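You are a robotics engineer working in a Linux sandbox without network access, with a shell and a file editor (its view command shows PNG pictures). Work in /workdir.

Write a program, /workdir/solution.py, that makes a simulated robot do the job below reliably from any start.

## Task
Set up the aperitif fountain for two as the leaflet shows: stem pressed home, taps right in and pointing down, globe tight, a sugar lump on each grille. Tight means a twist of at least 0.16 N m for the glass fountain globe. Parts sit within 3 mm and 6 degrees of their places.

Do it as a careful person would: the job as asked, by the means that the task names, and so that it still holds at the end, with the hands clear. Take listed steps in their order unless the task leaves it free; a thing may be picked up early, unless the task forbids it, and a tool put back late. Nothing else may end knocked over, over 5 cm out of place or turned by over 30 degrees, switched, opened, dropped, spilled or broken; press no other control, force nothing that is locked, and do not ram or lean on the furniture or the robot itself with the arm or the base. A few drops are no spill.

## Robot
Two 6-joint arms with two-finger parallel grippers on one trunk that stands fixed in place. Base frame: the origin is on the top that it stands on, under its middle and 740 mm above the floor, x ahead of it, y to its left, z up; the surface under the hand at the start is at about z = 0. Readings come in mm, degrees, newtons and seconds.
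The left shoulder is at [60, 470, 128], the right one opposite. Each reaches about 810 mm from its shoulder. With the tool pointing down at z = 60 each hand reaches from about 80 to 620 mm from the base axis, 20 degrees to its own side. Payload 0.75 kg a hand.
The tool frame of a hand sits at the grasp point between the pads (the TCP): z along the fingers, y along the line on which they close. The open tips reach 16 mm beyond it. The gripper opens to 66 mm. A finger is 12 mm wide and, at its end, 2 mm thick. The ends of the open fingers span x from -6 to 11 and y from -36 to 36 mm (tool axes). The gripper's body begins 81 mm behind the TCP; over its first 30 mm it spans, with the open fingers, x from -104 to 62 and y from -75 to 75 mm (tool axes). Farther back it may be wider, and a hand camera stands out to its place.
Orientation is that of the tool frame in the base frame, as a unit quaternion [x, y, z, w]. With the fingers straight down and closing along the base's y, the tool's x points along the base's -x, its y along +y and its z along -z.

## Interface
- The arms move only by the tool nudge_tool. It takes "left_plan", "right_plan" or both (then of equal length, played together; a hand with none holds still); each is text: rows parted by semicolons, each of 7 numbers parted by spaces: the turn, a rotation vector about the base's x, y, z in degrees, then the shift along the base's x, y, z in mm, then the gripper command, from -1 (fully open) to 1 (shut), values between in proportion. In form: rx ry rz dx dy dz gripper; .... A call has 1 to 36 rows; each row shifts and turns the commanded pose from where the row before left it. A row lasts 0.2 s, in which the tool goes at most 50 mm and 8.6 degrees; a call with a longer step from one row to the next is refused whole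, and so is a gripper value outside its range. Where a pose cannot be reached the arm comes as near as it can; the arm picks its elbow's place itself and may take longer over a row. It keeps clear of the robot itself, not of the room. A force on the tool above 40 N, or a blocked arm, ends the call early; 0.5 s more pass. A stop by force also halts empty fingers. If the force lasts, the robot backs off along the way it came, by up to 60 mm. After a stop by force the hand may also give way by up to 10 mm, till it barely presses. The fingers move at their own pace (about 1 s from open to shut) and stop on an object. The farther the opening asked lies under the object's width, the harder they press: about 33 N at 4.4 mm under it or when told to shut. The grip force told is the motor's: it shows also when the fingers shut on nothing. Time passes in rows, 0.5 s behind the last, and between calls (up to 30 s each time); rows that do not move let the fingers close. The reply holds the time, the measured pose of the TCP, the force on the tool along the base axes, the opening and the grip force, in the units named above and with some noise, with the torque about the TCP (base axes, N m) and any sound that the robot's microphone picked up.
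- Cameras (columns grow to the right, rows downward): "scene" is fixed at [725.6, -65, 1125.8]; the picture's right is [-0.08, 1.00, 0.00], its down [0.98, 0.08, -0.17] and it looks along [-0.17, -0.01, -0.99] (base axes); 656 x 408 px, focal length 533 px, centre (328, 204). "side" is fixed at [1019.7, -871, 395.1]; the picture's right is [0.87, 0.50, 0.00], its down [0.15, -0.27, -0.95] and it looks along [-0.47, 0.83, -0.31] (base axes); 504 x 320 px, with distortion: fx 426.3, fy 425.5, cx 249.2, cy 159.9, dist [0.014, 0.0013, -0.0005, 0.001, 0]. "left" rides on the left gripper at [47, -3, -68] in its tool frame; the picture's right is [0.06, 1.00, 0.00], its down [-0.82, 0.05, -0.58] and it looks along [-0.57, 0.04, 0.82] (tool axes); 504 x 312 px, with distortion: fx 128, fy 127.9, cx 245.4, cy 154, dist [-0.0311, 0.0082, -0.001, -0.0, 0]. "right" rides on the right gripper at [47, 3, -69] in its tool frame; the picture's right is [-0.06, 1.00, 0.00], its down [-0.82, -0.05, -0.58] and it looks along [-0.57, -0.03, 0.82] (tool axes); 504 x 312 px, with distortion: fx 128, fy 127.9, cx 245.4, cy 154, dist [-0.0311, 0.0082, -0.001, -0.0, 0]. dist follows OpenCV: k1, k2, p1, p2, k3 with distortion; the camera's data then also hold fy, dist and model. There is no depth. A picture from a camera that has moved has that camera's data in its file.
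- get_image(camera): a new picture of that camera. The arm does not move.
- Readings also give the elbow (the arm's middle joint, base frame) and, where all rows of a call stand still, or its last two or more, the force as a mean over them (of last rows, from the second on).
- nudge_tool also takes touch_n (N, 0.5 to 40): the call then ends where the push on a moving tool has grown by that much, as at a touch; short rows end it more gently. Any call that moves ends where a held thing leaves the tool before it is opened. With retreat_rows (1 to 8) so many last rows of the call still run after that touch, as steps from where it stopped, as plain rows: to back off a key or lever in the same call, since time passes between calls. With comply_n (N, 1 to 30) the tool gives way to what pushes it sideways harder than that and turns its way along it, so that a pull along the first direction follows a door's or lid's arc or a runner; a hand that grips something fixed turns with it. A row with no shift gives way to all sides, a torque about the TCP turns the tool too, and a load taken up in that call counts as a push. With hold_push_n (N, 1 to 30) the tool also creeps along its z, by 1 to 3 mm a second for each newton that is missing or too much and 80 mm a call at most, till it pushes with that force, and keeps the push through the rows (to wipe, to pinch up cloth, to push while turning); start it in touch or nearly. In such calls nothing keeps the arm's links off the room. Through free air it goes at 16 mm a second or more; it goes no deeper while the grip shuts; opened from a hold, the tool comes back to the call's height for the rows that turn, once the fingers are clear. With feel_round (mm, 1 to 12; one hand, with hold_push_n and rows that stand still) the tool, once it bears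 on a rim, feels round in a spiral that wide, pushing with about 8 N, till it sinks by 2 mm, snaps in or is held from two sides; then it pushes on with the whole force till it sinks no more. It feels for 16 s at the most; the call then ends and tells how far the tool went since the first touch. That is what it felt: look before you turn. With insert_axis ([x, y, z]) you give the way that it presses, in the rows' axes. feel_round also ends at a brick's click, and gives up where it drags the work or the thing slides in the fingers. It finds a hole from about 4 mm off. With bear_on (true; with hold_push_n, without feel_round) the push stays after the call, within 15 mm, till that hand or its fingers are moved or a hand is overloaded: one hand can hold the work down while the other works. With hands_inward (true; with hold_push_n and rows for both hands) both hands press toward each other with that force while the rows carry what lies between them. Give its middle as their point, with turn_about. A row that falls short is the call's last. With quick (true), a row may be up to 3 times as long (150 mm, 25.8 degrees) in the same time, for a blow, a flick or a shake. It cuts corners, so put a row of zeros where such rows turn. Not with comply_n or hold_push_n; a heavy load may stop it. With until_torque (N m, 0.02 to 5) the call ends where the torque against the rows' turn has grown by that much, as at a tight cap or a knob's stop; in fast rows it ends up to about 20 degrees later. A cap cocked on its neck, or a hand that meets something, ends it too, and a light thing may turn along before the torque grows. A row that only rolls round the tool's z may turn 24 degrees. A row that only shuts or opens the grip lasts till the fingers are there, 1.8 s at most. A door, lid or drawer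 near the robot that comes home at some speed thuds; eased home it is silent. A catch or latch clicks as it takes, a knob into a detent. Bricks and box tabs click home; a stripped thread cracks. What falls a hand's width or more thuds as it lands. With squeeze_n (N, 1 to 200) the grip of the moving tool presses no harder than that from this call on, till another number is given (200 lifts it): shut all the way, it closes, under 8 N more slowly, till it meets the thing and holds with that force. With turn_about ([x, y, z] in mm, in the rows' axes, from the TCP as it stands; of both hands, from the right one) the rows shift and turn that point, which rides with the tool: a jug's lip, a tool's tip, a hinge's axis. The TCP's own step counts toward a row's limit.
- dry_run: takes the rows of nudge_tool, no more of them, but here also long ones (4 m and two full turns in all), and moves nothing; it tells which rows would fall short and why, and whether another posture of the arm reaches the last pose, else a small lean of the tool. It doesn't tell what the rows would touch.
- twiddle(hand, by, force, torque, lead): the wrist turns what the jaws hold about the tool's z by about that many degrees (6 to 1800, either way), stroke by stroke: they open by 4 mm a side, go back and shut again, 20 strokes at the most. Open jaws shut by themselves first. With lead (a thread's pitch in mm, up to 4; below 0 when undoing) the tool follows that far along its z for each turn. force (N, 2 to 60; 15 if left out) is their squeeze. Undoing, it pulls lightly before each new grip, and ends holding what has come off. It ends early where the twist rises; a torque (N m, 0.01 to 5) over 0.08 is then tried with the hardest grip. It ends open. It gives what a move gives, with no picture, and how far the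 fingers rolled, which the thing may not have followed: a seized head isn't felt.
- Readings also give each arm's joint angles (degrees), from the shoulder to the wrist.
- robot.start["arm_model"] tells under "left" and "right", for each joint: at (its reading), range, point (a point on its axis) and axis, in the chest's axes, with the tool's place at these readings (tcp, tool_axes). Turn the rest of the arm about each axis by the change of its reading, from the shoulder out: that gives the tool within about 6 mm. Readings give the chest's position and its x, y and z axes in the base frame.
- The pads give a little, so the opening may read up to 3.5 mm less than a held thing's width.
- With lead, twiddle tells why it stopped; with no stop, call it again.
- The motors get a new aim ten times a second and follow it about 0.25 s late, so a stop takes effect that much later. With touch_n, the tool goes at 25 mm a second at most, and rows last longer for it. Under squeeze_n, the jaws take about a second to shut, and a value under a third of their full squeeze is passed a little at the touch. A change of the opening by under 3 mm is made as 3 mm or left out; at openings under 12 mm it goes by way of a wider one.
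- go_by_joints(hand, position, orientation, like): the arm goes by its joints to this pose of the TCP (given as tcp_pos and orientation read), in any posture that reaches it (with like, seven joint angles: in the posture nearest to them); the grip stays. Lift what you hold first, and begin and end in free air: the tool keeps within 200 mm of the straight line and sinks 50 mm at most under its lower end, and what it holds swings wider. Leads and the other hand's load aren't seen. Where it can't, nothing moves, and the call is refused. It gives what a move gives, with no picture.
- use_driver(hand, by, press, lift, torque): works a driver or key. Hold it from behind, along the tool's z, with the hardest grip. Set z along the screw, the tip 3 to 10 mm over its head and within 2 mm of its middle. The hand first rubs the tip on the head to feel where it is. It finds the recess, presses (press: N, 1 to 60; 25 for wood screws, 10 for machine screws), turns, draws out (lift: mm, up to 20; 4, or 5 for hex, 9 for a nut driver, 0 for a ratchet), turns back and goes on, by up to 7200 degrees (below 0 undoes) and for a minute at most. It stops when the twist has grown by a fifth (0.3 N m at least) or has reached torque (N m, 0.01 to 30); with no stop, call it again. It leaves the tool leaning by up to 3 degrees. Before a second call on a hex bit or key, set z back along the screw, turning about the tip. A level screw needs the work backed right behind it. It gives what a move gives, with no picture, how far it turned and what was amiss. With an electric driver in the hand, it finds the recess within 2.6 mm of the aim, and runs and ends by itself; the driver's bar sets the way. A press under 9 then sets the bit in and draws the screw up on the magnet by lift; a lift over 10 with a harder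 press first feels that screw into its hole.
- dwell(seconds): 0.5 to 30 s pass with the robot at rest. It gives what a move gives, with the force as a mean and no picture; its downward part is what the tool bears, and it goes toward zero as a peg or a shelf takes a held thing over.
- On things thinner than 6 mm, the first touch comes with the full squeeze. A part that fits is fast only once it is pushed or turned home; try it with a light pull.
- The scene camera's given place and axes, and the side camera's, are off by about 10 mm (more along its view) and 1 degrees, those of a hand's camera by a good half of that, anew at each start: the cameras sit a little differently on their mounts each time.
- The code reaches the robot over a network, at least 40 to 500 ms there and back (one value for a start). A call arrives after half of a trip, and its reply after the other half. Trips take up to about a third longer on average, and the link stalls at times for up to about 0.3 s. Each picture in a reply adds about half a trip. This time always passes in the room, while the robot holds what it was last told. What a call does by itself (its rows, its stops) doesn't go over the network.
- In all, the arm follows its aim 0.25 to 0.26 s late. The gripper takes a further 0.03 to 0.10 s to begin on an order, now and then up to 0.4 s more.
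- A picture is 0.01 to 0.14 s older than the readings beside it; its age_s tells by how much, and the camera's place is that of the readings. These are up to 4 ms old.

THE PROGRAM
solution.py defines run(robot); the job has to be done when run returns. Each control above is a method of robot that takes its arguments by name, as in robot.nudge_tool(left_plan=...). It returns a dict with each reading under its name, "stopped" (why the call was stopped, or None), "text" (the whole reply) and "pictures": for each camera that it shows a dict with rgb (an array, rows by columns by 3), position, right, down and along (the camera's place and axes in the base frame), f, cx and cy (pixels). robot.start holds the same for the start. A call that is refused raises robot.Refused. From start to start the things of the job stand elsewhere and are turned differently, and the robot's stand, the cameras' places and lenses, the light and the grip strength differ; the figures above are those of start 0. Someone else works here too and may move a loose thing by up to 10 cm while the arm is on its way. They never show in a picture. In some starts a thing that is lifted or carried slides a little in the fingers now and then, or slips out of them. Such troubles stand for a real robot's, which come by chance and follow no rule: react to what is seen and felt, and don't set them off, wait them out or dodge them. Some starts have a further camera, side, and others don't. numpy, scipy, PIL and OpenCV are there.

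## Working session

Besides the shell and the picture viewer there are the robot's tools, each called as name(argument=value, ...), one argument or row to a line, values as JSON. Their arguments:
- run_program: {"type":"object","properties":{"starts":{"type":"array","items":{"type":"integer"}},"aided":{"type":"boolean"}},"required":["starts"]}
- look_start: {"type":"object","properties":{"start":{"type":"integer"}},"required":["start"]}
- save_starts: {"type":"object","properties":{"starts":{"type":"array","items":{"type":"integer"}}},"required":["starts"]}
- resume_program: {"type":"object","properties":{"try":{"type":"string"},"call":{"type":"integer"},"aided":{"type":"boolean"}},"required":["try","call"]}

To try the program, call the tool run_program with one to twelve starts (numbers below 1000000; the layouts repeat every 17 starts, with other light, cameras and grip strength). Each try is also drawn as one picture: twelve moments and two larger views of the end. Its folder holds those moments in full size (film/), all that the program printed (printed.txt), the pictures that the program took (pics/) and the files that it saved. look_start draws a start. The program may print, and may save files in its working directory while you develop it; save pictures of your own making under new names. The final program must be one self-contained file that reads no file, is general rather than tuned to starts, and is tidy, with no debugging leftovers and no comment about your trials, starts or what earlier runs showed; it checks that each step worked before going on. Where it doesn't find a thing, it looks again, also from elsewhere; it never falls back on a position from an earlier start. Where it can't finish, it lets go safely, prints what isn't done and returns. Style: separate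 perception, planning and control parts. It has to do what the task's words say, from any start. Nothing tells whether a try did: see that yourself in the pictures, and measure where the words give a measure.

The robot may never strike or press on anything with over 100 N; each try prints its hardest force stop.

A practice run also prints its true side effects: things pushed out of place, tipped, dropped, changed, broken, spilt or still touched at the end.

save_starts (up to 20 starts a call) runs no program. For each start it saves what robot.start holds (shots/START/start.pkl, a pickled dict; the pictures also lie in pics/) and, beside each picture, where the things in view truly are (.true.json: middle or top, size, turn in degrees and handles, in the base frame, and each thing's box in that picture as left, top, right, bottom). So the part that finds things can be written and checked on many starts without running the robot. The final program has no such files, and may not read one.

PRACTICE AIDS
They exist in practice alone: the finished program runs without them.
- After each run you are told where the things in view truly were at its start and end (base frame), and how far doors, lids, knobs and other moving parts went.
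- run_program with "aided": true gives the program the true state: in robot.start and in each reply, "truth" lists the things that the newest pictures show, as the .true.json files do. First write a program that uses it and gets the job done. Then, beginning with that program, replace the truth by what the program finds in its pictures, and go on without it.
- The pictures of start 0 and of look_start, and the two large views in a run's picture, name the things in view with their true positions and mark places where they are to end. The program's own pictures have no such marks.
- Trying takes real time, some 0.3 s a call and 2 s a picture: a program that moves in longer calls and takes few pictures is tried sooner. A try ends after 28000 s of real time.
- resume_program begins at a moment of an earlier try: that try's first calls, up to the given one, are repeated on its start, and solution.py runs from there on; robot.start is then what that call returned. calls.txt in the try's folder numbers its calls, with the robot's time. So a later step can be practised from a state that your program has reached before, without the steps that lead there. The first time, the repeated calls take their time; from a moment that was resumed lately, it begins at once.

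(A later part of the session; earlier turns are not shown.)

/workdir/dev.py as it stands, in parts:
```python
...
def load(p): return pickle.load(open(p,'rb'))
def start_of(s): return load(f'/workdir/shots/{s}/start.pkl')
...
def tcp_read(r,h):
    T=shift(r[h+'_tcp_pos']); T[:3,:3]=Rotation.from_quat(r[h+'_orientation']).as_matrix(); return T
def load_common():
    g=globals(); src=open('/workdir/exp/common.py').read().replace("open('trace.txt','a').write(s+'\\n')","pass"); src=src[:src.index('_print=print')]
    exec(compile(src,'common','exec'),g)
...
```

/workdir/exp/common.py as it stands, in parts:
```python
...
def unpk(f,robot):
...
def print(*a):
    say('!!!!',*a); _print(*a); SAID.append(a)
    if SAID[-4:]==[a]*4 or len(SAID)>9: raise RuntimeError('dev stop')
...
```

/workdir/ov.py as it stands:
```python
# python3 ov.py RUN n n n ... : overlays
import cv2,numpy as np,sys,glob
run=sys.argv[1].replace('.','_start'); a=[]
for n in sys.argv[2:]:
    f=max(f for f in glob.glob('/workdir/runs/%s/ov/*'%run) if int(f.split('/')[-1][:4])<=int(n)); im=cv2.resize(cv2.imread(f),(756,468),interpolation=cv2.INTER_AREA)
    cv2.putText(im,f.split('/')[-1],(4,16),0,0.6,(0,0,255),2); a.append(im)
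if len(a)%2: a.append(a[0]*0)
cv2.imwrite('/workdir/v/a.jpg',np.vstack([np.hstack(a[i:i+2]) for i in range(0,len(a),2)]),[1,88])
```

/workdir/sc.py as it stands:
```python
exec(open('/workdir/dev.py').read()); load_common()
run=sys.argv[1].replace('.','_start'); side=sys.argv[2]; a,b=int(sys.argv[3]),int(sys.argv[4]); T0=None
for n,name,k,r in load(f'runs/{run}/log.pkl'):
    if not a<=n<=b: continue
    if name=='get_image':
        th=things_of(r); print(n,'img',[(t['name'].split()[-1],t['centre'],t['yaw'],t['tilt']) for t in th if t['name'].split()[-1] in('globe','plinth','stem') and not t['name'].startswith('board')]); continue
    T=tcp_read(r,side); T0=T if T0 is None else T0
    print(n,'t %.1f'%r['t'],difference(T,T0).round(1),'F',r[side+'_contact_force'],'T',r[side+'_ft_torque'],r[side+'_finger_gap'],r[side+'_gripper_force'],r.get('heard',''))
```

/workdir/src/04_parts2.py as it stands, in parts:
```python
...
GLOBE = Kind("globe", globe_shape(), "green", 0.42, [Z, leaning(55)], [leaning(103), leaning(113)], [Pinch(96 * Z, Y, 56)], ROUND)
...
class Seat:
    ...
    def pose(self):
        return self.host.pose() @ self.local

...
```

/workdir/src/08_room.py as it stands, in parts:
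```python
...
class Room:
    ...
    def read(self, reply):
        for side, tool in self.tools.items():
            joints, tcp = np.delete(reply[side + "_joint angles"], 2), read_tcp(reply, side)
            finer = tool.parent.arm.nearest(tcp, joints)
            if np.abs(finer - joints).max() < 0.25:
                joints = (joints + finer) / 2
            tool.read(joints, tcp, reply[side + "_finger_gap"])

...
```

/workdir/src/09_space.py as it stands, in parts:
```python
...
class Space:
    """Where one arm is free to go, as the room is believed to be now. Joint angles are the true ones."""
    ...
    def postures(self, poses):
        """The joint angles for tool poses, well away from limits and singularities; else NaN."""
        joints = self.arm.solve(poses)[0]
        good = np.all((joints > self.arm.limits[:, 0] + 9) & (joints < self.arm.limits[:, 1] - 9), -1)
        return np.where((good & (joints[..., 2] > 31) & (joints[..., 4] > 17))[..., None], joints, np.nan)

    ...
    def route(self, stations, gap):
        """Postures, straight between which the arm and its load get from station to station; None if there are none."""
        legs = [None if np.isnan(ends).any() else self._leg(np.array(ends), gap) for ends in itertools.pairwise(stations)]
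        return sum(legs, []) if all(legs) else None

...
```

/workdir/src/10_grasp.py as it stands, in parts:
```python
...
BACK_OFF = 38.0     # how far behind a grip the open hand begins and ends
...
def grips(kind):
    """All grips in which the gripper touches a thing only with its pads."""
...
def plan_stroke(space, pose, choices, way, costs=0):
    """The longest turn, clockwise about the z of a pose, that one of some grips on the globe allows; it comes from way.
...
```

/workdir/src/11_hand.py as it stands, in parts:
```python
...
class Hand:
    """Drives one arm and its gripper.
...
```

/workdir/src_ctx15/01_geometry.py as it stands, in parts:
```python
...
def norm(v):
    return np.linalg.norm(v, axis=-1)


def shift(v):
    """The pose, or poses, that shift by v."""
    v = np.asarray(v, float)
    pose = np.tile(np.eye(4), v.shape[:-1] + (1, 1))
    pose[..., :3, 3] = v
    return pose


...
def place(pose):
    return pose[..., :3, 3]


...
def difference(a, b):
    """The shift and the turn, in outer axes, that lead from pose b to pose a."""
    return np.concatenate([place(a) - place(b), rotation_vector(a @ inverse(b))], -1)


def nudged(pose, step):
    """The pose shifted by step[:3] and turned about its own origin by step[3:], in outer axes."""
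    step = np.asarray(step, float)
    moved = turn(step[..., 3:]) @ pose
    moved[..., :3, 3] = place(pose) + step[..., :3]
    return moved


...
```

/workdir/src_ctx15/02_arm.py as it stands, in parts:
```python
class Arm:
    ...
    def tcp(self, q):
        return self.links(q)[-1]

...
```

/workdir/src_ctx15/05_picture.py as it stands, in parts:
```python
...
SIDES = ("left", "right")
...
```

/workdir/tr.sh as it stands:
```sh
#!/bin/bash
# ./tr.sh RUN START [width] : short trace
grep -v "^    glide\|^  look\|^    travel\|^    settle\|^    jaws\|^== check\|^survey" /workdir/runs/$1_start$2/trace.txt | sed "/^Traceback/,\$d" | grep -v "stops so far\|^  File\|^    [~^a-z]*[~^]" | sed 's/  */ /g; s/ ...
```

```bash
cd /workdir && sed -n '/^CONFIRM 803/,/^stroke 845/p' runs/038_start124/trace.txt | cut -c1-220; python3 sc.py 038.124 right 808 826 2>&1 | cut -c1-200 | head -30;  python3 sc.py 038.124 left 808 826 2>&1 | cut -c1-200 | head -30; ls runs/038_start124/ov | awk -F_ '$1>795 && $1<835'
```

```text
CONFIRM 803 globe False [-0.1 -0.1  5.8  0.1 -0.1  0. ] [417.0, 96.0, 234.0] 60.00 0 plinth [416.0, 95.0, 19.0] 31.00
== checkpoint 803 next
    travel 804 r q [ -0. -20. 100.   0.  90.  -0.] miss 
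    travel 805 l q [ 63.  11.  67. -36.  86.  65.] miss [-19.1  29.3  15.    0.5   0.5  -0.3]
    travel 806 r q [40. 29. 88. 98. 51. 34.] miss 
  look 807 right board:0.77 board:0.74 plinth:0.54 grille:0.61 grille:0.40 stem:0.52 globe:0.57 tap:0.51 tap:0.52 glass:0.48 lump:0.59 lump:0.64 key:0.53 key:0.61 (1.1s)
  look 808 left board:0.56 board:0.77 plinth:0.67 grille:0.60 stem:0.49 globe:0.69 tap:0.31 tap:0.62 glass:0.23 key:0.31 (1.2s)
    glide 809 l miss [-2.4 -6.4 21.4 -1.8 -1.1 -1. ] push 0.00 F [-2.6 -4.5 13.9] T [-0.55 -0.12 -0.21] gap 66.00 sur [-0.37  1.24  1.   -0.06 -0.08  0.3 ]
    settle 811 l 1.4 [ 0.7  0.6 -0.6 -0.7 -0.8 -1.3]
  # 823 ['heard: crash']
stroke 825 [0.12 0.1  0.04 0.13 0.14 0.2  0.22 0.77 0.04 0.19 0.08 0.07 0.07] gap 66.00 h 6.01 [417.0, 96.0, 234.0] 60.00 [416.0, 95.0, 19.0] 31.00
    jaws 826 (66.0,) gap 66.00 grip 0.00
  look 827 right board:0.75 board:0.79 plinth:0.54 grille:0.53 grille:0.52 stem:0.55 globe:0.15 tap:0.46 tap:0.57 glass:0.43 lump:0.39 key:0.41 key:0.63 (2.3s)
  look 829 left board:0.61 board:0.78 plinth:0.74 grille:0.53 stem:0.63 globe:0.14 tap:0.56 tap:0.39 glass:0.16 key:0.37 (0.9s)
    glide 830 l miss [-1.2 -0.4 -0.2  0.1  0.4 -0.2] push 0.00 F [ 0.1  1.1 -1.4] T [0.04 0.03 0.03] gap 66.00 sur [ 0.09 -0.49 -0.37 -0.31 -0.24  0.37]
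    settle 830 l 1.3 [-1.2 -0.4 -0.2  0.1  0.4 -0.2]
    jaws 831 (0, 13.0) gap 0.00 grip 5.90
stroke 845 [0.1  0.05 0.08 0.03 0.01 0.02 0.02 0.02 0.06 0.08 0.09 0.07 0.08] gap 0.00 h 6.02 [-10256.0, 2028.0, -60741.0] 120.00 [416.0, 95.0, 19.0] 32.00
808 img [('plinth', [416.0, 95.0, 19.0], 31.0, 0), ('stem', [416.0, 95.0, 104.0], 31.0, 0), ('globe', [417.0, 96.0, 234.0], 60.0, 0)]
809 t 1711.0 [ 0.  0.  0. -0.  0.  0.] F [-1.5, -2.3, -0.9] T [-0.02, 0.02, 0.07] 62.9 0.1 
810 t 1713.5 [ 0.1  0.2  0.3  0.1 -0.1  0. ] F [-0.4, -1.0, 0.8] T [0.03, 0.0, 0.05] 62.9 0.1 
811 t 1715.9 [ 0.1  0.4  0.4  0.1 -0.1  0. ] F [-0.3, -0.7, -0.9] T [-0.03, 0.0, 0.05] 62.9 0.1 
812 t 1717.5 [ 0.1  0.4  0.4  0.1 -0.1  0. ] F [-0.2, -0.7, 0.6] T [0.02, 0.0, 0.04] 62.9 0.0 
813 t 1719.2 [ 0.1  0.5  0.4  0.1 -0.1  0. ] F [-0.5, 0.1, 0.4] T [-0.03, -0.03, 0.03] 62.9 0.0 
814 t 1720.8 [ 0.1  0.5  0.5  0.1 -0.1  0. ] F [-0.4, -0.4, 1.1] T [-0.04, -0.02, 0.03] 62.9 0.2 
815 t 1722.5 [ 0.1  0.6  0.3  0.1 -0.1  0. ] F [-0.2, -0.6, 0.8] T [-0.02, 0.0, 0.02] 62.9 0.1 
816 t 1724.1 [ 0.1  0.6  0.2  0.1 -0.1  0. ] F [0.1, -0.2, -0.5] T [-0.02, 0.01, 0.0] 62.9 0.3 
817 t 1725.9 [ 0.   0.7  0.2  0.1 -0.1  0. ] F [0.3, -1.3, 0.6] T [-0.02, 0.01, 0.03] 62.9 0.0 
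818 t 1727.8 [ 0.   0.7  0.2  0.1 -0.1  0. ] F [0.6, 1.2, 1.0] T [-0.06, -0.02, -0.03] 62.9 0.1 
819 t 1729.7 [ 0.   0.8  0.2  0.1 -0.1  0. ] F [0.2, -1.0, 0.1] T [0.06, -0.01, 0.03] 62.9 0.0 
820 t 1731.6 [ 0.1  0.8  0.2  0.1 -0.1  0. ] F [-0.6, 0.5, 0.9] T [-0.06, 0.0, 0.0] 62.9 0.0 
821 t 1733.2 [ 0.1  0.8  0.1  0.2 -0.   0.1] F [0.0, 0.6, 0.9] T [0.01, 0.0, 0.01] 62.9 0.1 
822 t 1734.9 [ 0.1  0.8  0.1  0.2 -0.   0.1] F [0.3, 0.6, -0.4] T [-0.04, 0.02, 0.02] 62.9 0.0 
823 t 1736.5 [ 0.   0.8  0.1  0.2 -0.   0.1] F [0.5, -0.6, 1.0] T [-0.03, 0.02, 0.04] 62.9 0.0 crash
824 t 1738.2 [ 0.   0.8  0.   0.2 -0.   0.1] F [0.1, 0.6, 0.4] T [0.02, 0.0, -0.02] 62.9 0.0 
825 t 1739.3 [ 0.   0.8  0.   0.2 -0.   0.1] F [0.8, -0.1, 0.1] T [0.0, 0.01, 0.0] 62.9 0.0 
826 t 1740.1 [ 0.   0.9  0.   0.2 -0.   0.1] F [-0.1, -0.9, 1.1] T [0.01, -0.01, 0.01] 62.9 0.0 
808 img [('plinth', [416.0, 95.0, 19.0], 31.0, 0), ('stem', [416.0, 95.0, 104.0], 31.0, 0), ('globe', [417.0, 96.0, 234.0], 60.0, 0)]
809 t 1711.0 [ 0.  0.  0. -0.  0.  0.] F [-2.6, -4.5, 13.9] T [-0.55, -0.12, -0.21] 66.0 0.6 
810 t 1713.5 [-2.6  3.9 -1.  -0.9 -0.7  0.6] F [-3.2, -6.1, 18.1] T [-0.59, -0.08, -0.15] 66.0 0.1 
811 t 1715.9 [  3.1   7.1 -22.3   1.1   0.3  -0.3] F [1.6, -5.4, 9.6] T [0.0, 0.05, 0.05] 66.0 0.3 
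812 t 1717.5 [ -2.1   9.3 -19.    1.6   0.6  -7.5] F [4.2, -6.5, 5.6] T [-0.02, 0.0, 0.12] 66.0 0.3 
813 t 1719.2 [ -9.3   8.1 -21.1   1.9   0.1 -16.7] F [1.3, -4.3, 4.4] T [0.12, 0.02, 0.1] 66.0 0.3 
814 t 1720.8 [-14.1   9.6 -20.5   2.1  -0.7 -25.5] F [3.6, -3.9, 5.0] T [0.24, -0.05, 0.04] 66.0 0.4 
815 t 1722.5 [-18.5  12.  -20.    2.   -1.4 -33.9] F [2.0, -0.9, 5.5] T [0.29, -0.03, 0.13] 66.0 0.4 
816 t 1724.1 [-21.8  15.4 -19.3   2.2  -2.5 -42.1] F [4.3, 1.6, 5.8] T [0.32, -0.02, 0.14] 66.0 0.6 
817 t 1725.9 [-26.5  18.3 -17.    2.3  -3.5 -50.5] F [3.3, 4.0, 6.5] T [0.3, -0.09, 0.2] 66.0 0.0 
818 t 1727.8 [-33.9  17.7 -12.7   2.2  -4.7 -59.5] F [1.8, 2.6, 8.9] T [0.25, -0.22, 0.22] 66.0 0.3 
819 t 1729.7 [-36.2  14.8 -11.4   2.1  -5.3 -68.3] F [-7.4, 12.5, 17.7] T [0.41, -0.93, 0.77] 66.0 0.1 
820 t 1731.6 [-44.   14.3 -11.1   1.9  -6.2 -77.4] F [-2.9, 5.5, 8.9] T [0.11, -0.25, 0.04] 65.6 0.2 
821 t 1733.2 [-52.9  12.8 -12.3   1.7  -6.1 -86.6] F [-7.6, 4.9, 7.2] T [-0.05, -0.38, 0.19] 64.9 0.1 
822 t 1734.9 [-50.1  17.2 -28.4   2.1  -4.5 -95.1] F [-3.5, 2.8, -2.5] T [-0.03, -0.09, 0.08] 66.0 0.1 
823 t 1736.5 [ -52.2   20.6  -27.3    2.1   -4.8 -103.9] F [-4.1, 2.4, -2.4] T [-0.03, -0.07, 0.07] 66.0 0.0 crash
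824 t 1738.2 [ -52.7   24.2  -25.4    1.8   -5.4 -113. ] F [-3.2, 2.2, -2.3] T [0.0, -0.06, 0.07] 66.0 0.0 
825 t 1739.3 [ -52.7   24.2  -25.3    1.7   -5.2 -113. ] F [2.4, -1.6, 2.4] T [0.03, 0.04, -0.03] 66.0 0.1 
826 t 1740.1 [ -52.7   24.3  -25.4    1.6   -5.2 -112.9] F [0.8, -2.0, 1.7] T [0.01, 0.02, -0.05] 66.0 0.0 
0802_left.jpg
0803_right.jpg
0807_right.jpg
0808_left.jpg
0827_right.jpg
0829_left.jpg
```

```bash
cd /workdir && python3 - <<'E'
import pickle
L=pickle.load(open('runs/038_start124/log.pkl','rb'))
for n,name,k,r in L:
    if n in (803,804,805,806,809,810,811):
        if name!='get_image': print(n,name,list(k),[len(str(v).split(';')) for v in k.values()],r['stopped'],r['left_tcp_pos'],r['left_joint angles'],r['left_contact_force'],r['left_elbow'],[l for l in r['text'].split('\n') if not l.startswith(('left_','right_','t:','chest'))])
E
python3 ov.py 038.124 803 807 808 827
```

```text
804 nudge_tool ['right_plan'] [27] None [394.6, 183.1, 207.5] [15.5, 6.9, 0.0, 119.1, 92.4, 69.5, 24.0] [0.1, 0.3, -0.4] [151.7, 445.0, 418.9] ["right joints allow a turn about the tool's z of: [170.0, -170.0]", 'stops so far: 1, the hardest at 40 N']
805 nudge_tool ['left_plan'] [34] None [368.9, 116.5, 322.3] [63.1, 10.7, 0.0, 66.6, -35.5, 86.3, 64.8] [0.0, 0.4, 0.1] [112.1, 368.1, 411.9] ["left joints allow a turn about the tool's z of: [240.0, -110.0]", 'stops so far: 1, the hardest at 40 N']
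806 nudge_tool ['right_plan'] [24] None [369.0, 116.1, 322.1] [63.1, 10.7, 0.0, 66.7, -35.5, 86.1, 64.9] [-0.3, 0.1, 1.0] [112.1, 368.1, 411.9] ["right joints allow a turn about the tool's z of: [140.0, -210.0]", 'stops so far: 1, the hardest at 40 N']
809 nudge_tool ['left_plan'] [8] None [409.4, 84.2, 302.9] [60.4, 18.6, 0.0, 59.5, -35.1, 81.6, 64.5] [-2.6, -4.5, 13.9] [134.9, 338.0, 393.0] ["left joints allow a turn about the tool's z of: [240.0, -110.0]", 'stops so far: 1, the hardest at 40 N']
810 nudge_tool ['left_plan'] [9] None [406.8, 88.1, 301.9] [60.7, 17.0, 0.0, 62.5, -35.9, 80.0, 66.6] [-3.2, -6.1, 18.1] [131.3, 344.1, 398.0] ["left joints allow a turn about the tool's z of: [240.0, -110.0]", 'stops so far: 1, the hardest at 40 N']
811 nudge_tool ['left_plan'] [9] None [412.5, 91.3, 280.6] [59.7, 17.2, 0.0, 65.9, -35.6, 77.7, 65.8] [1.6, -5.4, 9.6] [133.0, 344.0, 397.0] ["left joints allow a turn about the tool's z of: [240.0, -110.0]", 'stops so far: 1, the hardest at 40 N']
```

View /workdir/v/a.jpg

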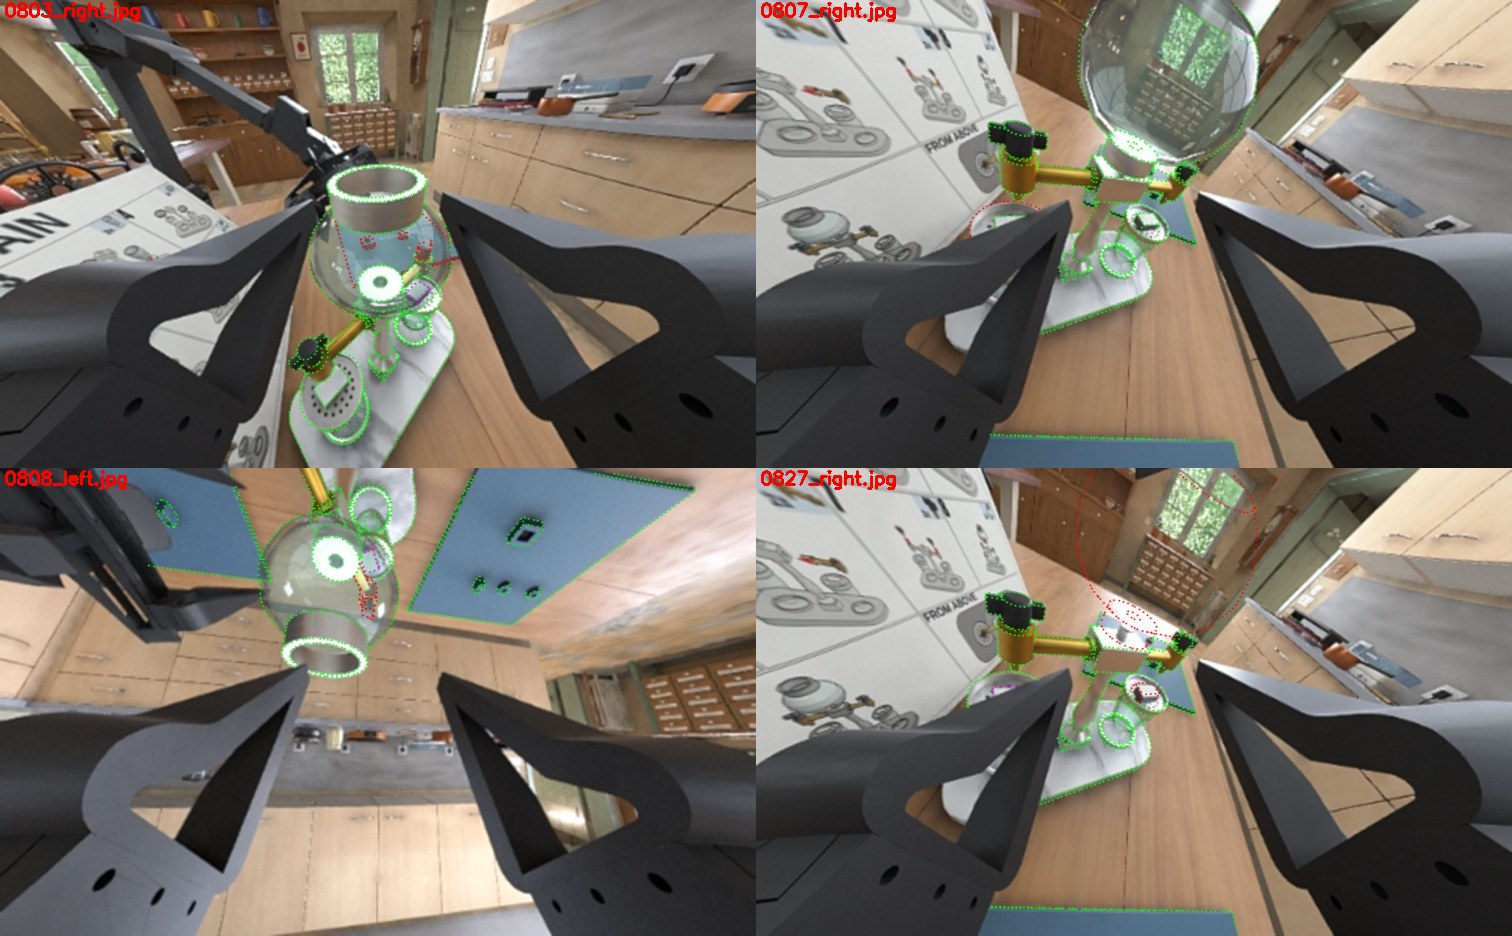

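```bash
cd /workdir && cat > q6.py <<'E'
exec(open('/workdir/dev.py').read())
run,side,a,b=sys.argv[1],sys.argv[2],int(sys.argv[3]),int(sys.argv[4])
L=pickle.load(open('runs/%s_start%s/log.pkl'%tuple(run.split('.')),'rb'))
cmd=None
for n,name,k,r in L:
    if name=='get_image': continue
    T=tcp_read(r,side)
    if name=='go_by_joints' and k['hand']==side:
        cmd=shift(k['position']); cmd[:3,:3]=Rotation.from_quat(k['orientation']).as_matrix()
    elif side+'_plan' in k and cmd is not None:
        rows=np.array([[float(x) for x in row.split()] for row in k[side+'_plan'].split(';')])
        for row in rows: cmd=nudged(cmd,np.concatenate([row[3:6],row[:3]]))
    if r['stopped']: cmd=T
    if a<=n<=b and (side+'_plan' in k or k.get('hand')==side or r['stopped']):
        print(n,name[:5],len(rows),'actual-cmd',difference(T,cmd).round(1),'q',np.delete(r[side+'_joint angles'],2).round(),'F',r[side+'_contact_force'],r['stopped'] or '',[l for l in r['text'].split('\n') if not l.startswith(('left_','right_','t:','chest')) and 'joints allow' not in l and 'stops so' not in l])
E
python3 q6.py 038.124 left 700 832 | cut -c1-220; grep -n "stopped\|  #" runs/038_start124/trace.txt | head
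```

```text
702 nudge 36 actual-cmd [-0.2  2.1  1.8 -0.1 -0.8 -0.4] q [ 31.   0. 133. 107.  58. 104.] F [0.9, -0.8, 1.9]  []
703 nudge 3 actual-cmd [ 0.   1.8 -5.   0.6  0.4 -0. ] q [ 32.   0. 133. 107.  58. 104.] F [2.2, -1.1, 0.5]  []
739 nudge 36 actual-cmd [-2.1  5.6 -3.7  0.9  0.6  0.3] q [ 48.  -3. 109.  42.  63. -45.] F [-2.3, 3.2, -1.4]  []
740 nudge 29 actual-cmd [-0.4  3.6 -7.4  0.9  0.7  0. ] q [  60.    4.   91.   -8.   68. -150.] F [-1.5, 0.9, -1.2]  []
742 nudge 21 actual-cmd [-0.8  1.7 -5.4  0.7  0.6  0.1] q [  17.    2.  120.   78.   62. -146.] F [0.8, 0.5, -0.2]  []
744 nudge 29 actual-cmd [ 1.7  2.5 -5.7  0.2  1.4 -0.2] q [ -0. -20. 100.   0.  90.  -0.] F [0.7, -0.9, 0.0]  []
749 nudge 24 actual-cmd [ 0.4  1.7 -5.3  1.3  0.5  0. ] q [ 69.  -6. 111. -43.  40.  31.] F [0.5, -1.2, 0.3]  []
752 nudge 33 actual-cmd [-2.   2.8 -7.9  1.1  0.5 -0.1] q [  60.    4.   91.   -8.   67. -150.] F [0.2, 1.2, -0.9]  []
756 nudge 27 actual-cmd [-0.4  2.5 -7.3  0.9  0.7 -0.1] q [  21.    8.   92.   52.   65. -116.] F [-0.3, 0.8, 0.7]  []
761 nudge 15 actual-cmd [ 0.2  2.5 -7.3  1.1  0.9  0.1] q [ 34.   8.  87.  18.  54. -33.] F [-0.2, 0.6, -1.2]  []
763 nudge 16 actual-cmd [ 1.   1.1 -2.5  0.3  1.1 -0.3] q [  0. -20. 100.  -0.  90.  -0.] F [-0.7, 1.2, -1.0]  []
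779 nudge 19 actual-cmd [-0.3  2.3 -5.2  0.6  0.7 -0.5] q [ 16.   7. 119.  92.  70.  24.] F [2.4, -0.5, 0.7]  []
805 nudge 34 actual-cmd [-0.3  0.7 -6.7  1.4  1.2  0.1] q [ 63.  11.  67. -36.  86.  65.] F [0.0, 0.4, 0.1]  []
809 nudge 8 actual-cmd [-3.  -1.8  6.5 -0.5 -0.2 -0.4] q [ 60.  19.  60. -35.  82.  64.] F [-2.6, -4.5, 13.9]  []
810 nudge 9 actual-cmd [-5.6 -3.9 15.6 -2.1 -1.4 -0.5] q [ 61.  17.  62. -36.  80.  67.] F [-3.2, -6.1, 18.1]  []
811 nudge 9 actual-cmd [ 0.1 -1.4 -2.8  0.8  0.2 -0.2] q [ 60.  17.  66. -36.  78.  66.] F [1.6, -5.4, 9.6]  []
812 nudge 5 actual-cmd [  2.4  -2.9 -13.3   1.7   1.1   0.6] q [ 59.  14.  70. -33.  73.  59.] F [4.2, -6.5, 5.6]  []
813 nudge 5 actual-cmd [  1.3  -2.9 -13.5   2.    1.1   0.2] q [ 58.  10.  76. -30.  66.  52.] F [1.3, -4.3, 4.4]  []
814 nudge 5 actual-cmd [  2.8  -0.6 -11.4   2.3   0.7   0.2] q [ 57.   6.  81. -25.  60.  42.] F [3.6, -3.9, 5.0]  []
815 nudge 5 actual-cmd [ 4.5  2.1 -9.9  2.1  0.8  0.5] q [ 55.   3.  85. -19.  55.  31.] F [2.0, -0.9, 5.5]  []
816 nudge 5 actual-cmd [ 7.1  5.3 -8.7  2.1  0.3  0.9] q [ 52.   1.  88. -12.  50.  19.] F [4.3, 1.6, 5.8]  []
817 nudge 6 actual-cmd [ 8.   7.3 -6.1  1.9 -0.   1.1] q [50. -1. 90. -3. 48.  4.] F [3.3, 4.0, 6.5]  []
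818 nudge 6 actual-cmd [ 6.1  5.1 -1.3  1.2 -0.6  0.7] q [ 47.  -2.  91.   6.  48. -11.] F [1.8, 2.6, 8.9]  []
819 nudge 6 actual-cmd [ 1.6  7.7 15.4 -0.3 -1.6  0.4] q [ 45.  -1.  90.  16.  50. -26.] F [-7.4, 12.5, 17.7]  []
820 nudge 6 actual-cmd [-2.2  5.  15.  -0.8 -1.7  0. ] q [ 43.  -1.  90.  25.  54. -40.] F [-2.9, 5.5, 8.9]  []
821 nudge 5 actual-cmd [-7.6  1.1 12.9 -0.7 -1.  -0.4] q [ 41.   0.  88.  31.  59. -51.] F [-7.6, 4.9, 7.2]  []
822 nudge 5 actual-cmd [-1.9  2.7 -4.4  0.9  0.1  0.1] q [ 38.   4.  86.  35.  65. -61.] F [-3.5, 2.8, -2.5]  []
823 nudge 5 actual-cmd [-1.9  3.  -4.8  1.1  0.2  0.3] q [ 36.   6.  83.  38.  72. -70.] F [-4.1, 2.4, -2.4]  ['heard: crash']
824 nudge 5 actual-cmd [-1.3  3.3 -4.6  1.   0.3  0.2] q [ 35.  10.  78.  40.  80. -78.] F [-3.2, 2.2, -2.3]  []
825 nudge 2 actual-cmd [ 1.5 -0.3 -7.9  1.1  0.6 -0.4] q [ 35.  10.  78.  40.  80. -78.] F [2.4, -1.6, 2.4]  []
826 nudge 1 actual-cmd [ 1.5 -0.2 -8.   1.1  0.7 -0.2] q [ 35.  10.  78.  40.  80. -78.] F [0.8, -2.0, 1.7]  []
828 nudge 36 actual-cmd [ -0.6  -0.  -10.5   1.5   1.3  -0.3] q [ 60.  19.  63. -35.  81.  65.] F [0.0, 0.0, -0.6]  []
830 nudge 4 actual-cmd [  0.3  -2.  -17.6   2.2   1.7  -0.1] q [ 60.  18.  63. -35.  81.  65.] F [0.1, 1.1, -1.4]  []
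831 nudge 1 actual-cmd [  0.1  -2.4 -16.1   2.    1.5  -0.1] q [ 60.  18.  63. -35.  81.  65.] F [-0.6, -1.0, -0.5]  []
832 nudge 6 actual-cmd [  1.8  -4.4 -18.7   2.3   1.8   0.3] q [ 59.  14.  70. -32.  74.  59.] F [3.7, -5.3, 2.6]  []
22:  # 10 ['stopped in row 3 (left hand): the force on the tool passed its limit at 40 N (the readings are from after the stop); the commanded pose is now the measured one']
159:  # 149 ['heard: snap']
880:  # 823 ['heard: crash']
```

```bash
cd /workdir && export OMP_NUM_THREADS=1; cat > q7.py <<'E'
exec(open('/workdir/dev.py').read()); load_common()
n,w=unpk('runs/038_start124/ck/0803_next.pkl',None)
seat=w.seats[-1]; globe=seat.part
at, choices = seat.pose() @ shift(3 * Z), grips(GLOBE)
plans = {side: plan_stroke(Space(w.room, side, [globe], alone=True), at, choices.poses, 0 * Z, choices.costs) for side in SIDES}
for s in SIDES:
    grip,sweep=plans[s]; print(s,sweep,place(at@grip),(at@grip)[:3,2])
grip,sweep=plans['left']; goal=at@grip@shift(-BACK_OFF*Z)
sp=Space(w.room,'left'); print('goal',place(goal),sp.postures(goal),sp.postures(at@grip)); h=w.hands['left']
print('offsets',h.linkage.offsets,'stand',place(h.linkage.stand),'rest',difference(h.linkage.rest,np.eye(4)),'local',difference(h.tool.local,np.eye(4)),'learned',h.learned)
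w.room.tools['right'].read(Hand.PARKED,w.room.tools['right'].parent.arm.tcp(Hand.PARKED),66)
sp=Space(w.room,'left')
print(sp.route([sp.joints,sp.postures(goal)],66))
E
python3 q7.py
```

```text
left 120 [413.73  97.87 279.06] [ 0.64  0.09 -0.77]
right 60 [414.    96.33 278.71] [ 0.06  0.86 -0.5 ]
goal [389.5   94.57 308.14] [ 63.06  10.39  67.1  -37.47  87.67  67.41] [ 60.11  11.24  71.46 -37.04  81.76  68.25]
offsets [ 0.01 -0.06  0.24 -1.63  1.83  1.97] stand [ 2.45 -0.25 -0.14] rest [ 27.66  22.88 -13.35  -0.09  -0.06  -0.07] local [ 0.87  0.3   1.11  0.16 -0.09 -0.08] learned [[ 0.24 -7.2   7.35  0.3  -0.3   0.19]
 [ 0.14 -6.85  7.23  0.12 -0.52 -0.11]]
[array([ 6.12,  6.35, 92.92, 17.79, 87.49, 52.61]), array([54.66, -6.61, 64.34, -4.98, 96.56, 66.38]), array([ 63.06,  10.39,  67.1 , -37.47,  87.67,  67.41])]
```

```bash
cd /workdir && export OMP_NUM_THREADS=1; cat > q8.py <<'E'
exec(open('/workdir/dev.py').read()); load_common()
for run in sorted(glob.glob('runs/03[6-8]_start*')):
    n,w=unpk(sorted(glob.glob(run+'/ck/*'))[-1],None)
    print(run[5:],*[(s[0],round(float(t.parent.arm.bend),2),round(float(t.parent.arm.upper),1),round(float(t.parent.arm.fore),1),round(float(t.parent.arm.tool),1),'rest %.1f'%norm(place(t.parent.rest))) for s,t in w.room.tools.items()])
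for s in range(34):
    st=start_of(s); print(s,st['left_joint angles'][1],st['right_joint angles'][1],end=' | ')
E
python3 q8.py; sed -n 1,24p runs/038_start124/trace.txt | cut -c1-200; head -14 runs/038_start124/calls.txt | cut -c1-220
```

```text
036_start102 ('l', 11.22, 305.9, 300.0, 199.8, 'rest 0.3') ('r', 11.22, 305.9, 300.1, 199.7, 'rest 0.2')
036_start103 ('l', 11.21, 305.9, 300.0, 199.8, 'rest 0.2') ('r', 11.24, 305.9, 299.9, 199.7, 'rest 0.3')
036_start104 ('l', 11.21, 305.8, 300.1, 199.8, 'rest 0.1') ('r', 11.22, 305.9, 300.1, 199.7, 'rest 0.3')
036_start105 ('l', 11.22, 305.8, 300.0, 199.8, 'rest 0.2') ('r', 11.23, 305.9, 300.0, 199.7, 'rest 0.2')
036_start106 ('l', 11.22, 305.8, 300.0, 199.7, 'rest 0.1') ('r', 11.23, 305.9, 300.0, 199.8, 'rest 0.1')
036_start107 ('l', 11.22, 305.9, 300.0, 199.7, 'rest 0.1') ('r', 11.23, 305.9, 300.0, 199.7, 'rest 0.3')
037_start104 ('l', 11.21, 305.8, 300.1, 199.8, 'rest 0.3') ('r', 11.22, 305.9, 300.1, 199.7, 'rest 0.3')
037_start108 ('l', 11.23, 305.9, 300.1, 199.7, 'rest 0.3') ('r', 11.23, 305.9, 299.9, 199.7, 'rest 0.1')
037_start109 ('l', 11.23, 305.9, 300.0, 199.8, 'rest 0.3') ('r', 11.23, 305.9, 299.9, 199.7, 'rest 0.2')
037_start110 ('l', 11.22, 305.9, 300.1, 199.7, 'rest 0.1') ('r', 11.23, 305.9, 299.9, 199.7, 'rest 0.2')
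037_start111 ('l', 11.22, 305.9, 300.0, 199.7, 'rest 0.2') ('r', 11.21, 305.9, 300.0, 199.7, 'rest 0.1')
037_start112 ('l', 11.23, 305.9, 300.0, 199.7, 'rest 0.3') ('r', 11.22, 305.9, 300.0, 199.7, 'rest 0.1')
037_start113 ('l', 11.23, 305.9, 300.0, 199.7, 'rest 0.2') ('r', 11.22, 305.9, 300.0, 199.7, 'rest 0.2')
037_start114 ('l', 11.22, 305.9, 300.0, 199.7, 'rest 0.3') ('r', 11.23, 305.9, 299.9, 199.7, 'rest 0.1')
037_start115 ('l', 11.23, 305.9, 300.0, 199.7, 'rest 0.4') ('r', 11.22, 305.9, 300.0, 199.7, 'rest 0.4')
037_start116 ('l', 11.23, 305.9, 300.0, 199.8, 'rest 0.3') ('r', 11.23, 305.9, 300.0, 199.8, 'rest 0.4')
037_start117 ('l', 11.23, 305.8, 300.0, 199.7, 'rest 0.1') ('r', 11.23, 305.9, 300.0, 199.7, 'rest 0.2')
037_start118 ('l', 11.23, 305.9, 300.0, 199.7, 'rest 0.1') ('r', 11.22, 305.9, 300.0, 199.8, 'rest 0.2')
038_start108 ('l', 11.23, 305.9, 300.1, 199.7, 'rest 0.3') ('r', 11.23, 305.9, 299.9, 199.7, 'rest 0.2')
038_start111 ('l', 11.22, 305.9, 300.0, 199.7, 'rest 0.4') ('r', 11.21, 305.9, 300.0, 199.7, 'rest 0.2')
038_start113 ('l', 11.23, 305.9, 300.0, 199.7, 'rest 0.2') ('r', 11.22, 305.9, 300.0, 199.7, 'rest 0.2')
038_start114 ('l', 11.22, 305.9, 300.0, 199.7, 'rest 0.3') ('r', 11.23, 305.9, 299.9, 199.7, 'rest 0.3')
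038_start116 ('l', 11.23, 305.9, 300.0, 199.8, 'rest 0.2') ('r', 11.23, 305.9, 300.0, 199.8, 'rest 0.2')
038_start118 ('l', 11.23, 305.9, 300.0, 199.7, 'rest 0.4') ('r', 11.22, 305.9, 300.0, 199.8, 'rest 0.3')
038_start119 ('l', 11.21, 305.9, 300.0, 199.7, 'rest 0.2') ('r', 11.23, 305.9, 300.0, 199.8, 'rest 0.3')
038_start120 ('l', 11.22, 305.8, 300.1, 199.7, 'rest 0.2') ('r', 11.22, 305.9, 299.9, 199.7, 'rest 0.1')
038_start121 ('l', 11.23, 305.9, 300.0, 199.7, 'rest 0.3') ('r', 11.22, 305.8, 300.1, 199.7, 'rest 0.2')
038_start122 ('l', 11.24, 305.9, 299.9, 199.7, 'rest 0.2') ('r', 11.22, 305.9, 300.1, 199.7, 'rest 0.3')
038_start123 ('l', 11.22, 305.9, 300.0, 199.7, 'rest 0.2') ('r', 11.22, 305.9, 300.0, 199.8, 'rest 0.3')
038_start124 ('l', 18.39, 305.9, 300.0, 199.8, 'rest 38.4') ('r', 11.23, 305.9, 299.9, 199.7, 'rest 0.1')
0 27.1 10.3 | 1 24.7 4.0 | 2 2.4 14.7 | 3 13.6 2.3 | 4 22.4 2.4 | 5 10.3 2.2 | 6 5.8 3.2 | 7 10.1 27.4 | 8 10.2 18.8 | 9 2.9 4.6 | 10 8.1 9.7 | 11 12.6 5.4 | 12 14.4 8.9 | 13 18.5 12.7 | 14 19.0 12.3 | 15 15.2 12.8 | 16 8.4 3.0 | 17 19.6 13.6 | 18 22.0 0.8 | 19 2.4 19.3 | 20 15.8 19.2 | 21 12.5 5.3 | 22 9.9 26.2 | 23 4.0 19.2 | 24 2.6 25.8 | 25 7.4 19.4 | 26 24.9 10.1 | 27 2.4 19.4 | 28 10.9 2.4 | 29 2.4 8.8 | 30 17.7 11.6 | 31 26.0 6.7 | 32 18.3 2.9 | 33 2.3 12.3 |   look 6 left board:0.45 board:0.59 plinth:0.60 (2.0s)
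  look 7 right board:0.57 board:0.75 plinth:0.67 (1.5s)
survey plinth True [534.0, 84.0, 19.0] 15.00 0 est [532.63  87.52  19.02] 15.58 0.00
survey leaflet True n o   t r u t h
survey grille True [655.0, 358.0, 14.0] -77.00 18 est [655.77 360.87  22.54] -76.29 7.52
survey grille True [643.0, -242.0, 16.0] 15.00 0 est [ 640.82 -238.65   16.01] -4.63 0.07
survey stem True [374.0, 320.0, 19.0] -123.00 95 est [367.04 325.86  16.49] -123.49 89.90
survey globe True [278.0, -172.0, 44.0] 52.00 103 est [ 279.3  -166.84   50.48] -165.65 103.70
survey tap True [518.0, 377.0, 18.0] -112.00 15 est [515.22 380.31  18.46] -111.89 15.07
survey tap True [486.0, -288.0, 18.0] -45.00 15 est [ 483.89 -283.66   18.46] -44.98 14.90
survey glass True [356.0, -52.0, 45.0] 99.00 15 est [352.19 -49.81  42.61] -0.43 12.38
survey glass True [610.0, 265.0, 49.0] -18.00 0 est [608.69 267.72  48.98] -1.20 0.02
survey sugar lump True [586.0, 424.0, 14.0] -42.00 0 est [585.84 425.88  22.69] 137.59 0.23
survey sugar lump True [596.0, -334.0, 14.0] -88.00 0 est [ 593.38 -328.54   13.84] 96.25 18.53
survey key True [396.0, 252.0, 15.0] -7.00 0 est [394.22 253.81  15.64] -7.00 8.84
survey key True [483.0, -144.0, 23.0] -129.00 0 est [ 480.31 -141.37   27.66] 52.77 169.79
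== checkpoint 7 next
    slow plan_plinth 6s
drag left 2.10 [-120.   20.   15.]
    travel 8 l q [  23.   33.   96.   88.   41. -119.] miss [ 1.7  1.2  0.6 -0.  -0.  -0.1]
  look 9 left board:0.50 plinth:0.55 globe:0.53 (2.4s)
  # 10 ['stopped in row 3 (left hand): the force on the tool passed its limit at 40 N (the readings are from after the stop); the commanded pose is now the measured one']
    glide 10 l miss [ 15.2  15.2 -12.8  -0.4   0.    0.5] push 0.00 F [ 4.1 -2.3  1.5] T [ 0.   -0.09 -0.04] gap 46.10 sur [-0.02  1.8   0.13 -0.3  -0.07  0.02]
  look 11 left plinth:0.49 globe:0.42 (1.6s)
1 1.8 s go_by_joints
2 3.6 s go_by_joints
3 3.8 s get_image
4 4.2 s get_image
5 4.6 s get_image
6 8.0 s get_image
7 8.3 s get_image
8 34.8 s nudge_tool
9 34.9 s get_image
10 36.4 s nudge_tool
11 36.6 s get_image
12 40.0 s nudge_tool
13 42.0 s nudge_tool
14 44.3 s nudge_tool
```

```bash
cd /workdir && ./tr.sh 038 121 200 | awk '/choose globe/ && !s {s=1} s' | head -40; for s in 118 121 122; do grep -B7 "cannot reach" runs/038_start$s/trace.txt | cut -c1-190 | sed 's/  */ /g'; echo; done
```

```text
choose globe right cost 0 width 56 tilt 69.97 xup 0.94
lifted 961 globe [-0.4 0.2 0.6 -0.2 -0.1 0. ] 0.75 [411, -269, 101] 82 1 est [ 410.95 -269.6 102.39] 140.79 1.08
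 REFIT 964 globe [ 6. 0.1 11.6 -0.1 21.4 -0.1]
!!!! Trouble: the globe has turned in the fingers.
 pressed 976 left 6.90 push 1.50 
put down 979 [312, -352, 74] -41 0 est [ 314.48 -350.49 53.12] 0.01 0.29
 fit 985 globe True 0.51 [316, -351, 52] -41 0 est [ 315.75 -349.19 53.32] 0.89 0.13
choose globe right cost 0 width 56 tilt 69.97 xup 0.94
lifted 993 globe [ 0.7 0.4 -0.6 0.2 0.1 -0.1] 0.65 [315, -351, 96] -41 1 est [ 314.12 -349.38 97.29] 105.36 0.73
!!!! Trouble: the right hand cannot reach that far.
 pressed 1006 left 6.57 push 1.50 
put down 1009 [312, -353, 77] -83 1 est [ 313.85 -351.95 52.66] -0.09 0.26
 fit 1015 globe True 0.49 [314, -354, 52] -83 0 est [ 313.95 -351.67 53.05] 0.34 0.16
choose globe right cost 0 width 56 tilt 69.98 xup 0.94
lifted 1023 globe [ 0.3 -0.4 -0.1 0.6 0.2 0. ] 0.67 [312, -355, 96] -83 0 est [ 311.98 -352.82 97.48] 104.70 0.25
 REFIT 1026 globe [ 8.2 0.5 16.1 -0.5 26.3 -0.6]
!!!! Trouble: the globe has turned in the fingers.
 pressed 1037 left 6.74 push 1.50 
put down 1040 [310, -352, 74] -172 0 est [ 314.07 -350.77 52.94] -0.06 0.07
 fit 1046 globe True 0.52 [313, -351, 52] -173 0 est [ 315.05 -349.91 53.04] -3.21 0.21
choose globe right cost 0 width 56 tilt 69.98 xup 0.94
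lifted 1054 globe [ 0.2 -0.3 -0.4 0.5 0.3 0. ] 0.65 [311, -352, 96] -173 0 est [ 313.11 -350.59 97.17] 101.17 0.18
 REFIT 1057 globe [ 4.4 0.7 10. -0.4 17. -0.7]
!!!! Trouble: the globe has turned in the fingers.
 pressed 1068 left 7.01 push 1.50 
put down 1071 [312, -351, 75] 133 1 est [ 314.48 -350.75 53.22] 0.07 0.09
 fit 1077 globe True 0.50 [314, -350, 52] 133 0 est [ 315.52 -349.53 53.45] -0.71 0.11
choose globe right cost 0 width 56 tilt 69.99 xup 0.94
lifted 1086 globe [ 0.3 -0.1 0.3 -0.3 0.3 -0. ] 0.64 [315, -349, 97] 132 1 est [ 315.98 -349.59 97.78] 103.94 0.82
 REFIT 1089 globe [ 3.8 0.2 8.7 -0.2 15.7 -0.3]
!!!! Trouble: the globe has turned in the fingers.
 pressed 1099 left 6.91 push 1.50 
put down 1102 [313, -350, 74] 76 1 est [ 313.16 -351.56 53.08] -0.05 0.48
 fit 1108 globe True 0.50 [313, -350, 52] 76 0 est [ 313.18 -350.86 53.1 ] -2.88 0.24
choose globe right cost 0 width 56 tilt 70 xup 0.94
lifted 1116 globe [-0. 0.5 0.4 -0.3 0.2 -0. ] 0.64 [313, -350, 96] 76 1 est [ 313.18 -350.8 97.34] 101.34 0.57
 REFIT 1119 globe [ 5. -0.2 10.6 0.1 18.5 0.3]
!!!! Trouble: the globe has turned in the fingers.
 look 20 right plinth:0.35 (2.0s)
 glide 21 r miss [-0. 0.7 1.7 0.2 -0.7 1. ] push 1.24 F [ 8.2 2.5 -3.8] T [ 0.07 -0.05 0.78] gap 34.50 sur [ 0.28 -1.35 0.95 0.32 -0.98 1.12]
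 look 22 right plinth:0.45 (1.7s)
 glide 23 r miss [-0.3 1.5 1.7 0.1 -0.6 1. ] push 1.22 F [ 7.5 1.9 -4.4] T [0.05 0.04 0.78] gap 34.70 sur [ 0.23 -1.34 0.66 -0.04 -0.83 1.26]
 look 24 right plinth:0.45 stem:0.16 (1.5s)
 glide 25 r miss [ 0.3 1.9 1.7 -0.1 -0.7 1. ] push 1.14 F [ 5.8 1.9 -6.2] T [0.11 0.09 0.73] gap 34.90 sur [ 0.26 -1.28 0.9 0.97 -0.85 0.09]
 look 26 right plinth:0.44 stem:0.65 (2.2s)
!!!! Trouble: the right hand cannot reach that far.

 look 372 right board:0.65 plinth:0.64 grille:0.49 grille:0.71 stem:0.50 glass:0.36 lump:0.75 (1.7s)
 REFIT 372 lump [-0.6 0. 1. 0.3 2.9 -0.1]
 measured 372 [520.0, 62.0, 110.0] 77.00 2 est [520.56 63.88 111.72] -101.43 3.27
centred 372 [-0.14 -0.25 1.37 0.39 -3.25 0.1 ]
inside 372 [-0.14 -0.25 1.37 0.39 -3.25 0.1 ]
 jaws 374 (26.6,) gap 26.60 grip 0.00
 travel 375 r q [ -0. -20. 101. -0. 90. 0.] miss 
!!!! Trouble: the left hand cannot reach that far.
--
 look 408 left board:0.64 plinth:0.70 grille:0.42 stem:0.39 glass:0.04 lump:0.65 (1.6s)
 look 409 right board:0.66 plinth:0.62 grille:0.51 grille:0.72 stem:0.55 glass:0.48 lump:0.73 (1.5s)
 measured 409 [521.0, 62.0, 111.0] 77.00 3 est [520.78 63.17 108.95] -101.52 0.37
centred 409 [ 0.19 0.2 -1.42 0.35 -0.08 -0.07]
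inside 409 [ 0.19 0.2 -1.42 0.35 -0.08 -0.07]
 jaws 411 (26.3,) gap 26.20 grip 0.10
 travel 412 r q [ 0. -20. 100. -0. 90. 0.] miss 
!!!! Trouble: the left hand cannot reach that far.
--
 settle 990 r 1.0 [-0.3 0.6 -0.6 -0.2 0.4 -0.2]
 jaws 991 (0, 200) gap 54.70 grip 32.10
 glide 992 r miss [-0.8 0.1 -1.1 -0.4 0.6 -0.4] push 0.00 F [ 0.5 -0.2 -5.8] T [0.13 0.02 0.01] gap 54.70 sur [-0.09 -1.12 -0.26 -0.5 -0.19 0.11]
 look 993 right board:0.62 globe:0.65 (0.9s)
lifted 993 globe [ 0.7 0.4 -0.6 0.2 0.1 -0.1] 0.65 [315.0, -351.0, 96.0] -41.00 1 est [ 314.12 -349.38 97.29] 105.36 0.73
 travel 995 r q [ 30. 42. 36. 66. 71. 111.] miss [ 1.1 -0.2 4.1 -0. -0.1 -0.5]
 look 996 right board:0.60 board:0.89 plinth:0.74 grille:0.36 grille:0.65 stem:0.46 globe:0.73 tap:0.63 tap:0.55 key:0.53 key:0.48 (1.4s)
!!!! Trouble: the right hand cannot reach that far.

 settle 338 l 1.7 [ 0.3 1.6 2.9 -0.4 -0.7 0.1]
 look 339 left board:0.51 plinth:0.30 grille:0.28 grille:0.15 stem:0.23 globe:0.24 glass:0.27 lump:0.49 (1.2s)
 look 340 right board:0.72 plinth:0.65 grille:0.77 grille:0.54 stem:0.57 glass:0.26 glass:0.57 (1.6s)
 REFIT 340 lump [ -3.7 -0.4 5. 1.2 -10.3 2.4]
 measured 340 [377.0, 58.0, 119.0] -41.00 1 est [385.17 61.62 115.65] -42.10 12.62
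 settle 349 l 30.9 [-22.4 22.6 0.6 -3.3 -1.5 0.3]
centred 349 [-30.75 2.79 1.68 -1.56 -3.28 0.27]
!!!! Trouble: the left hand cannot reach that far.
```

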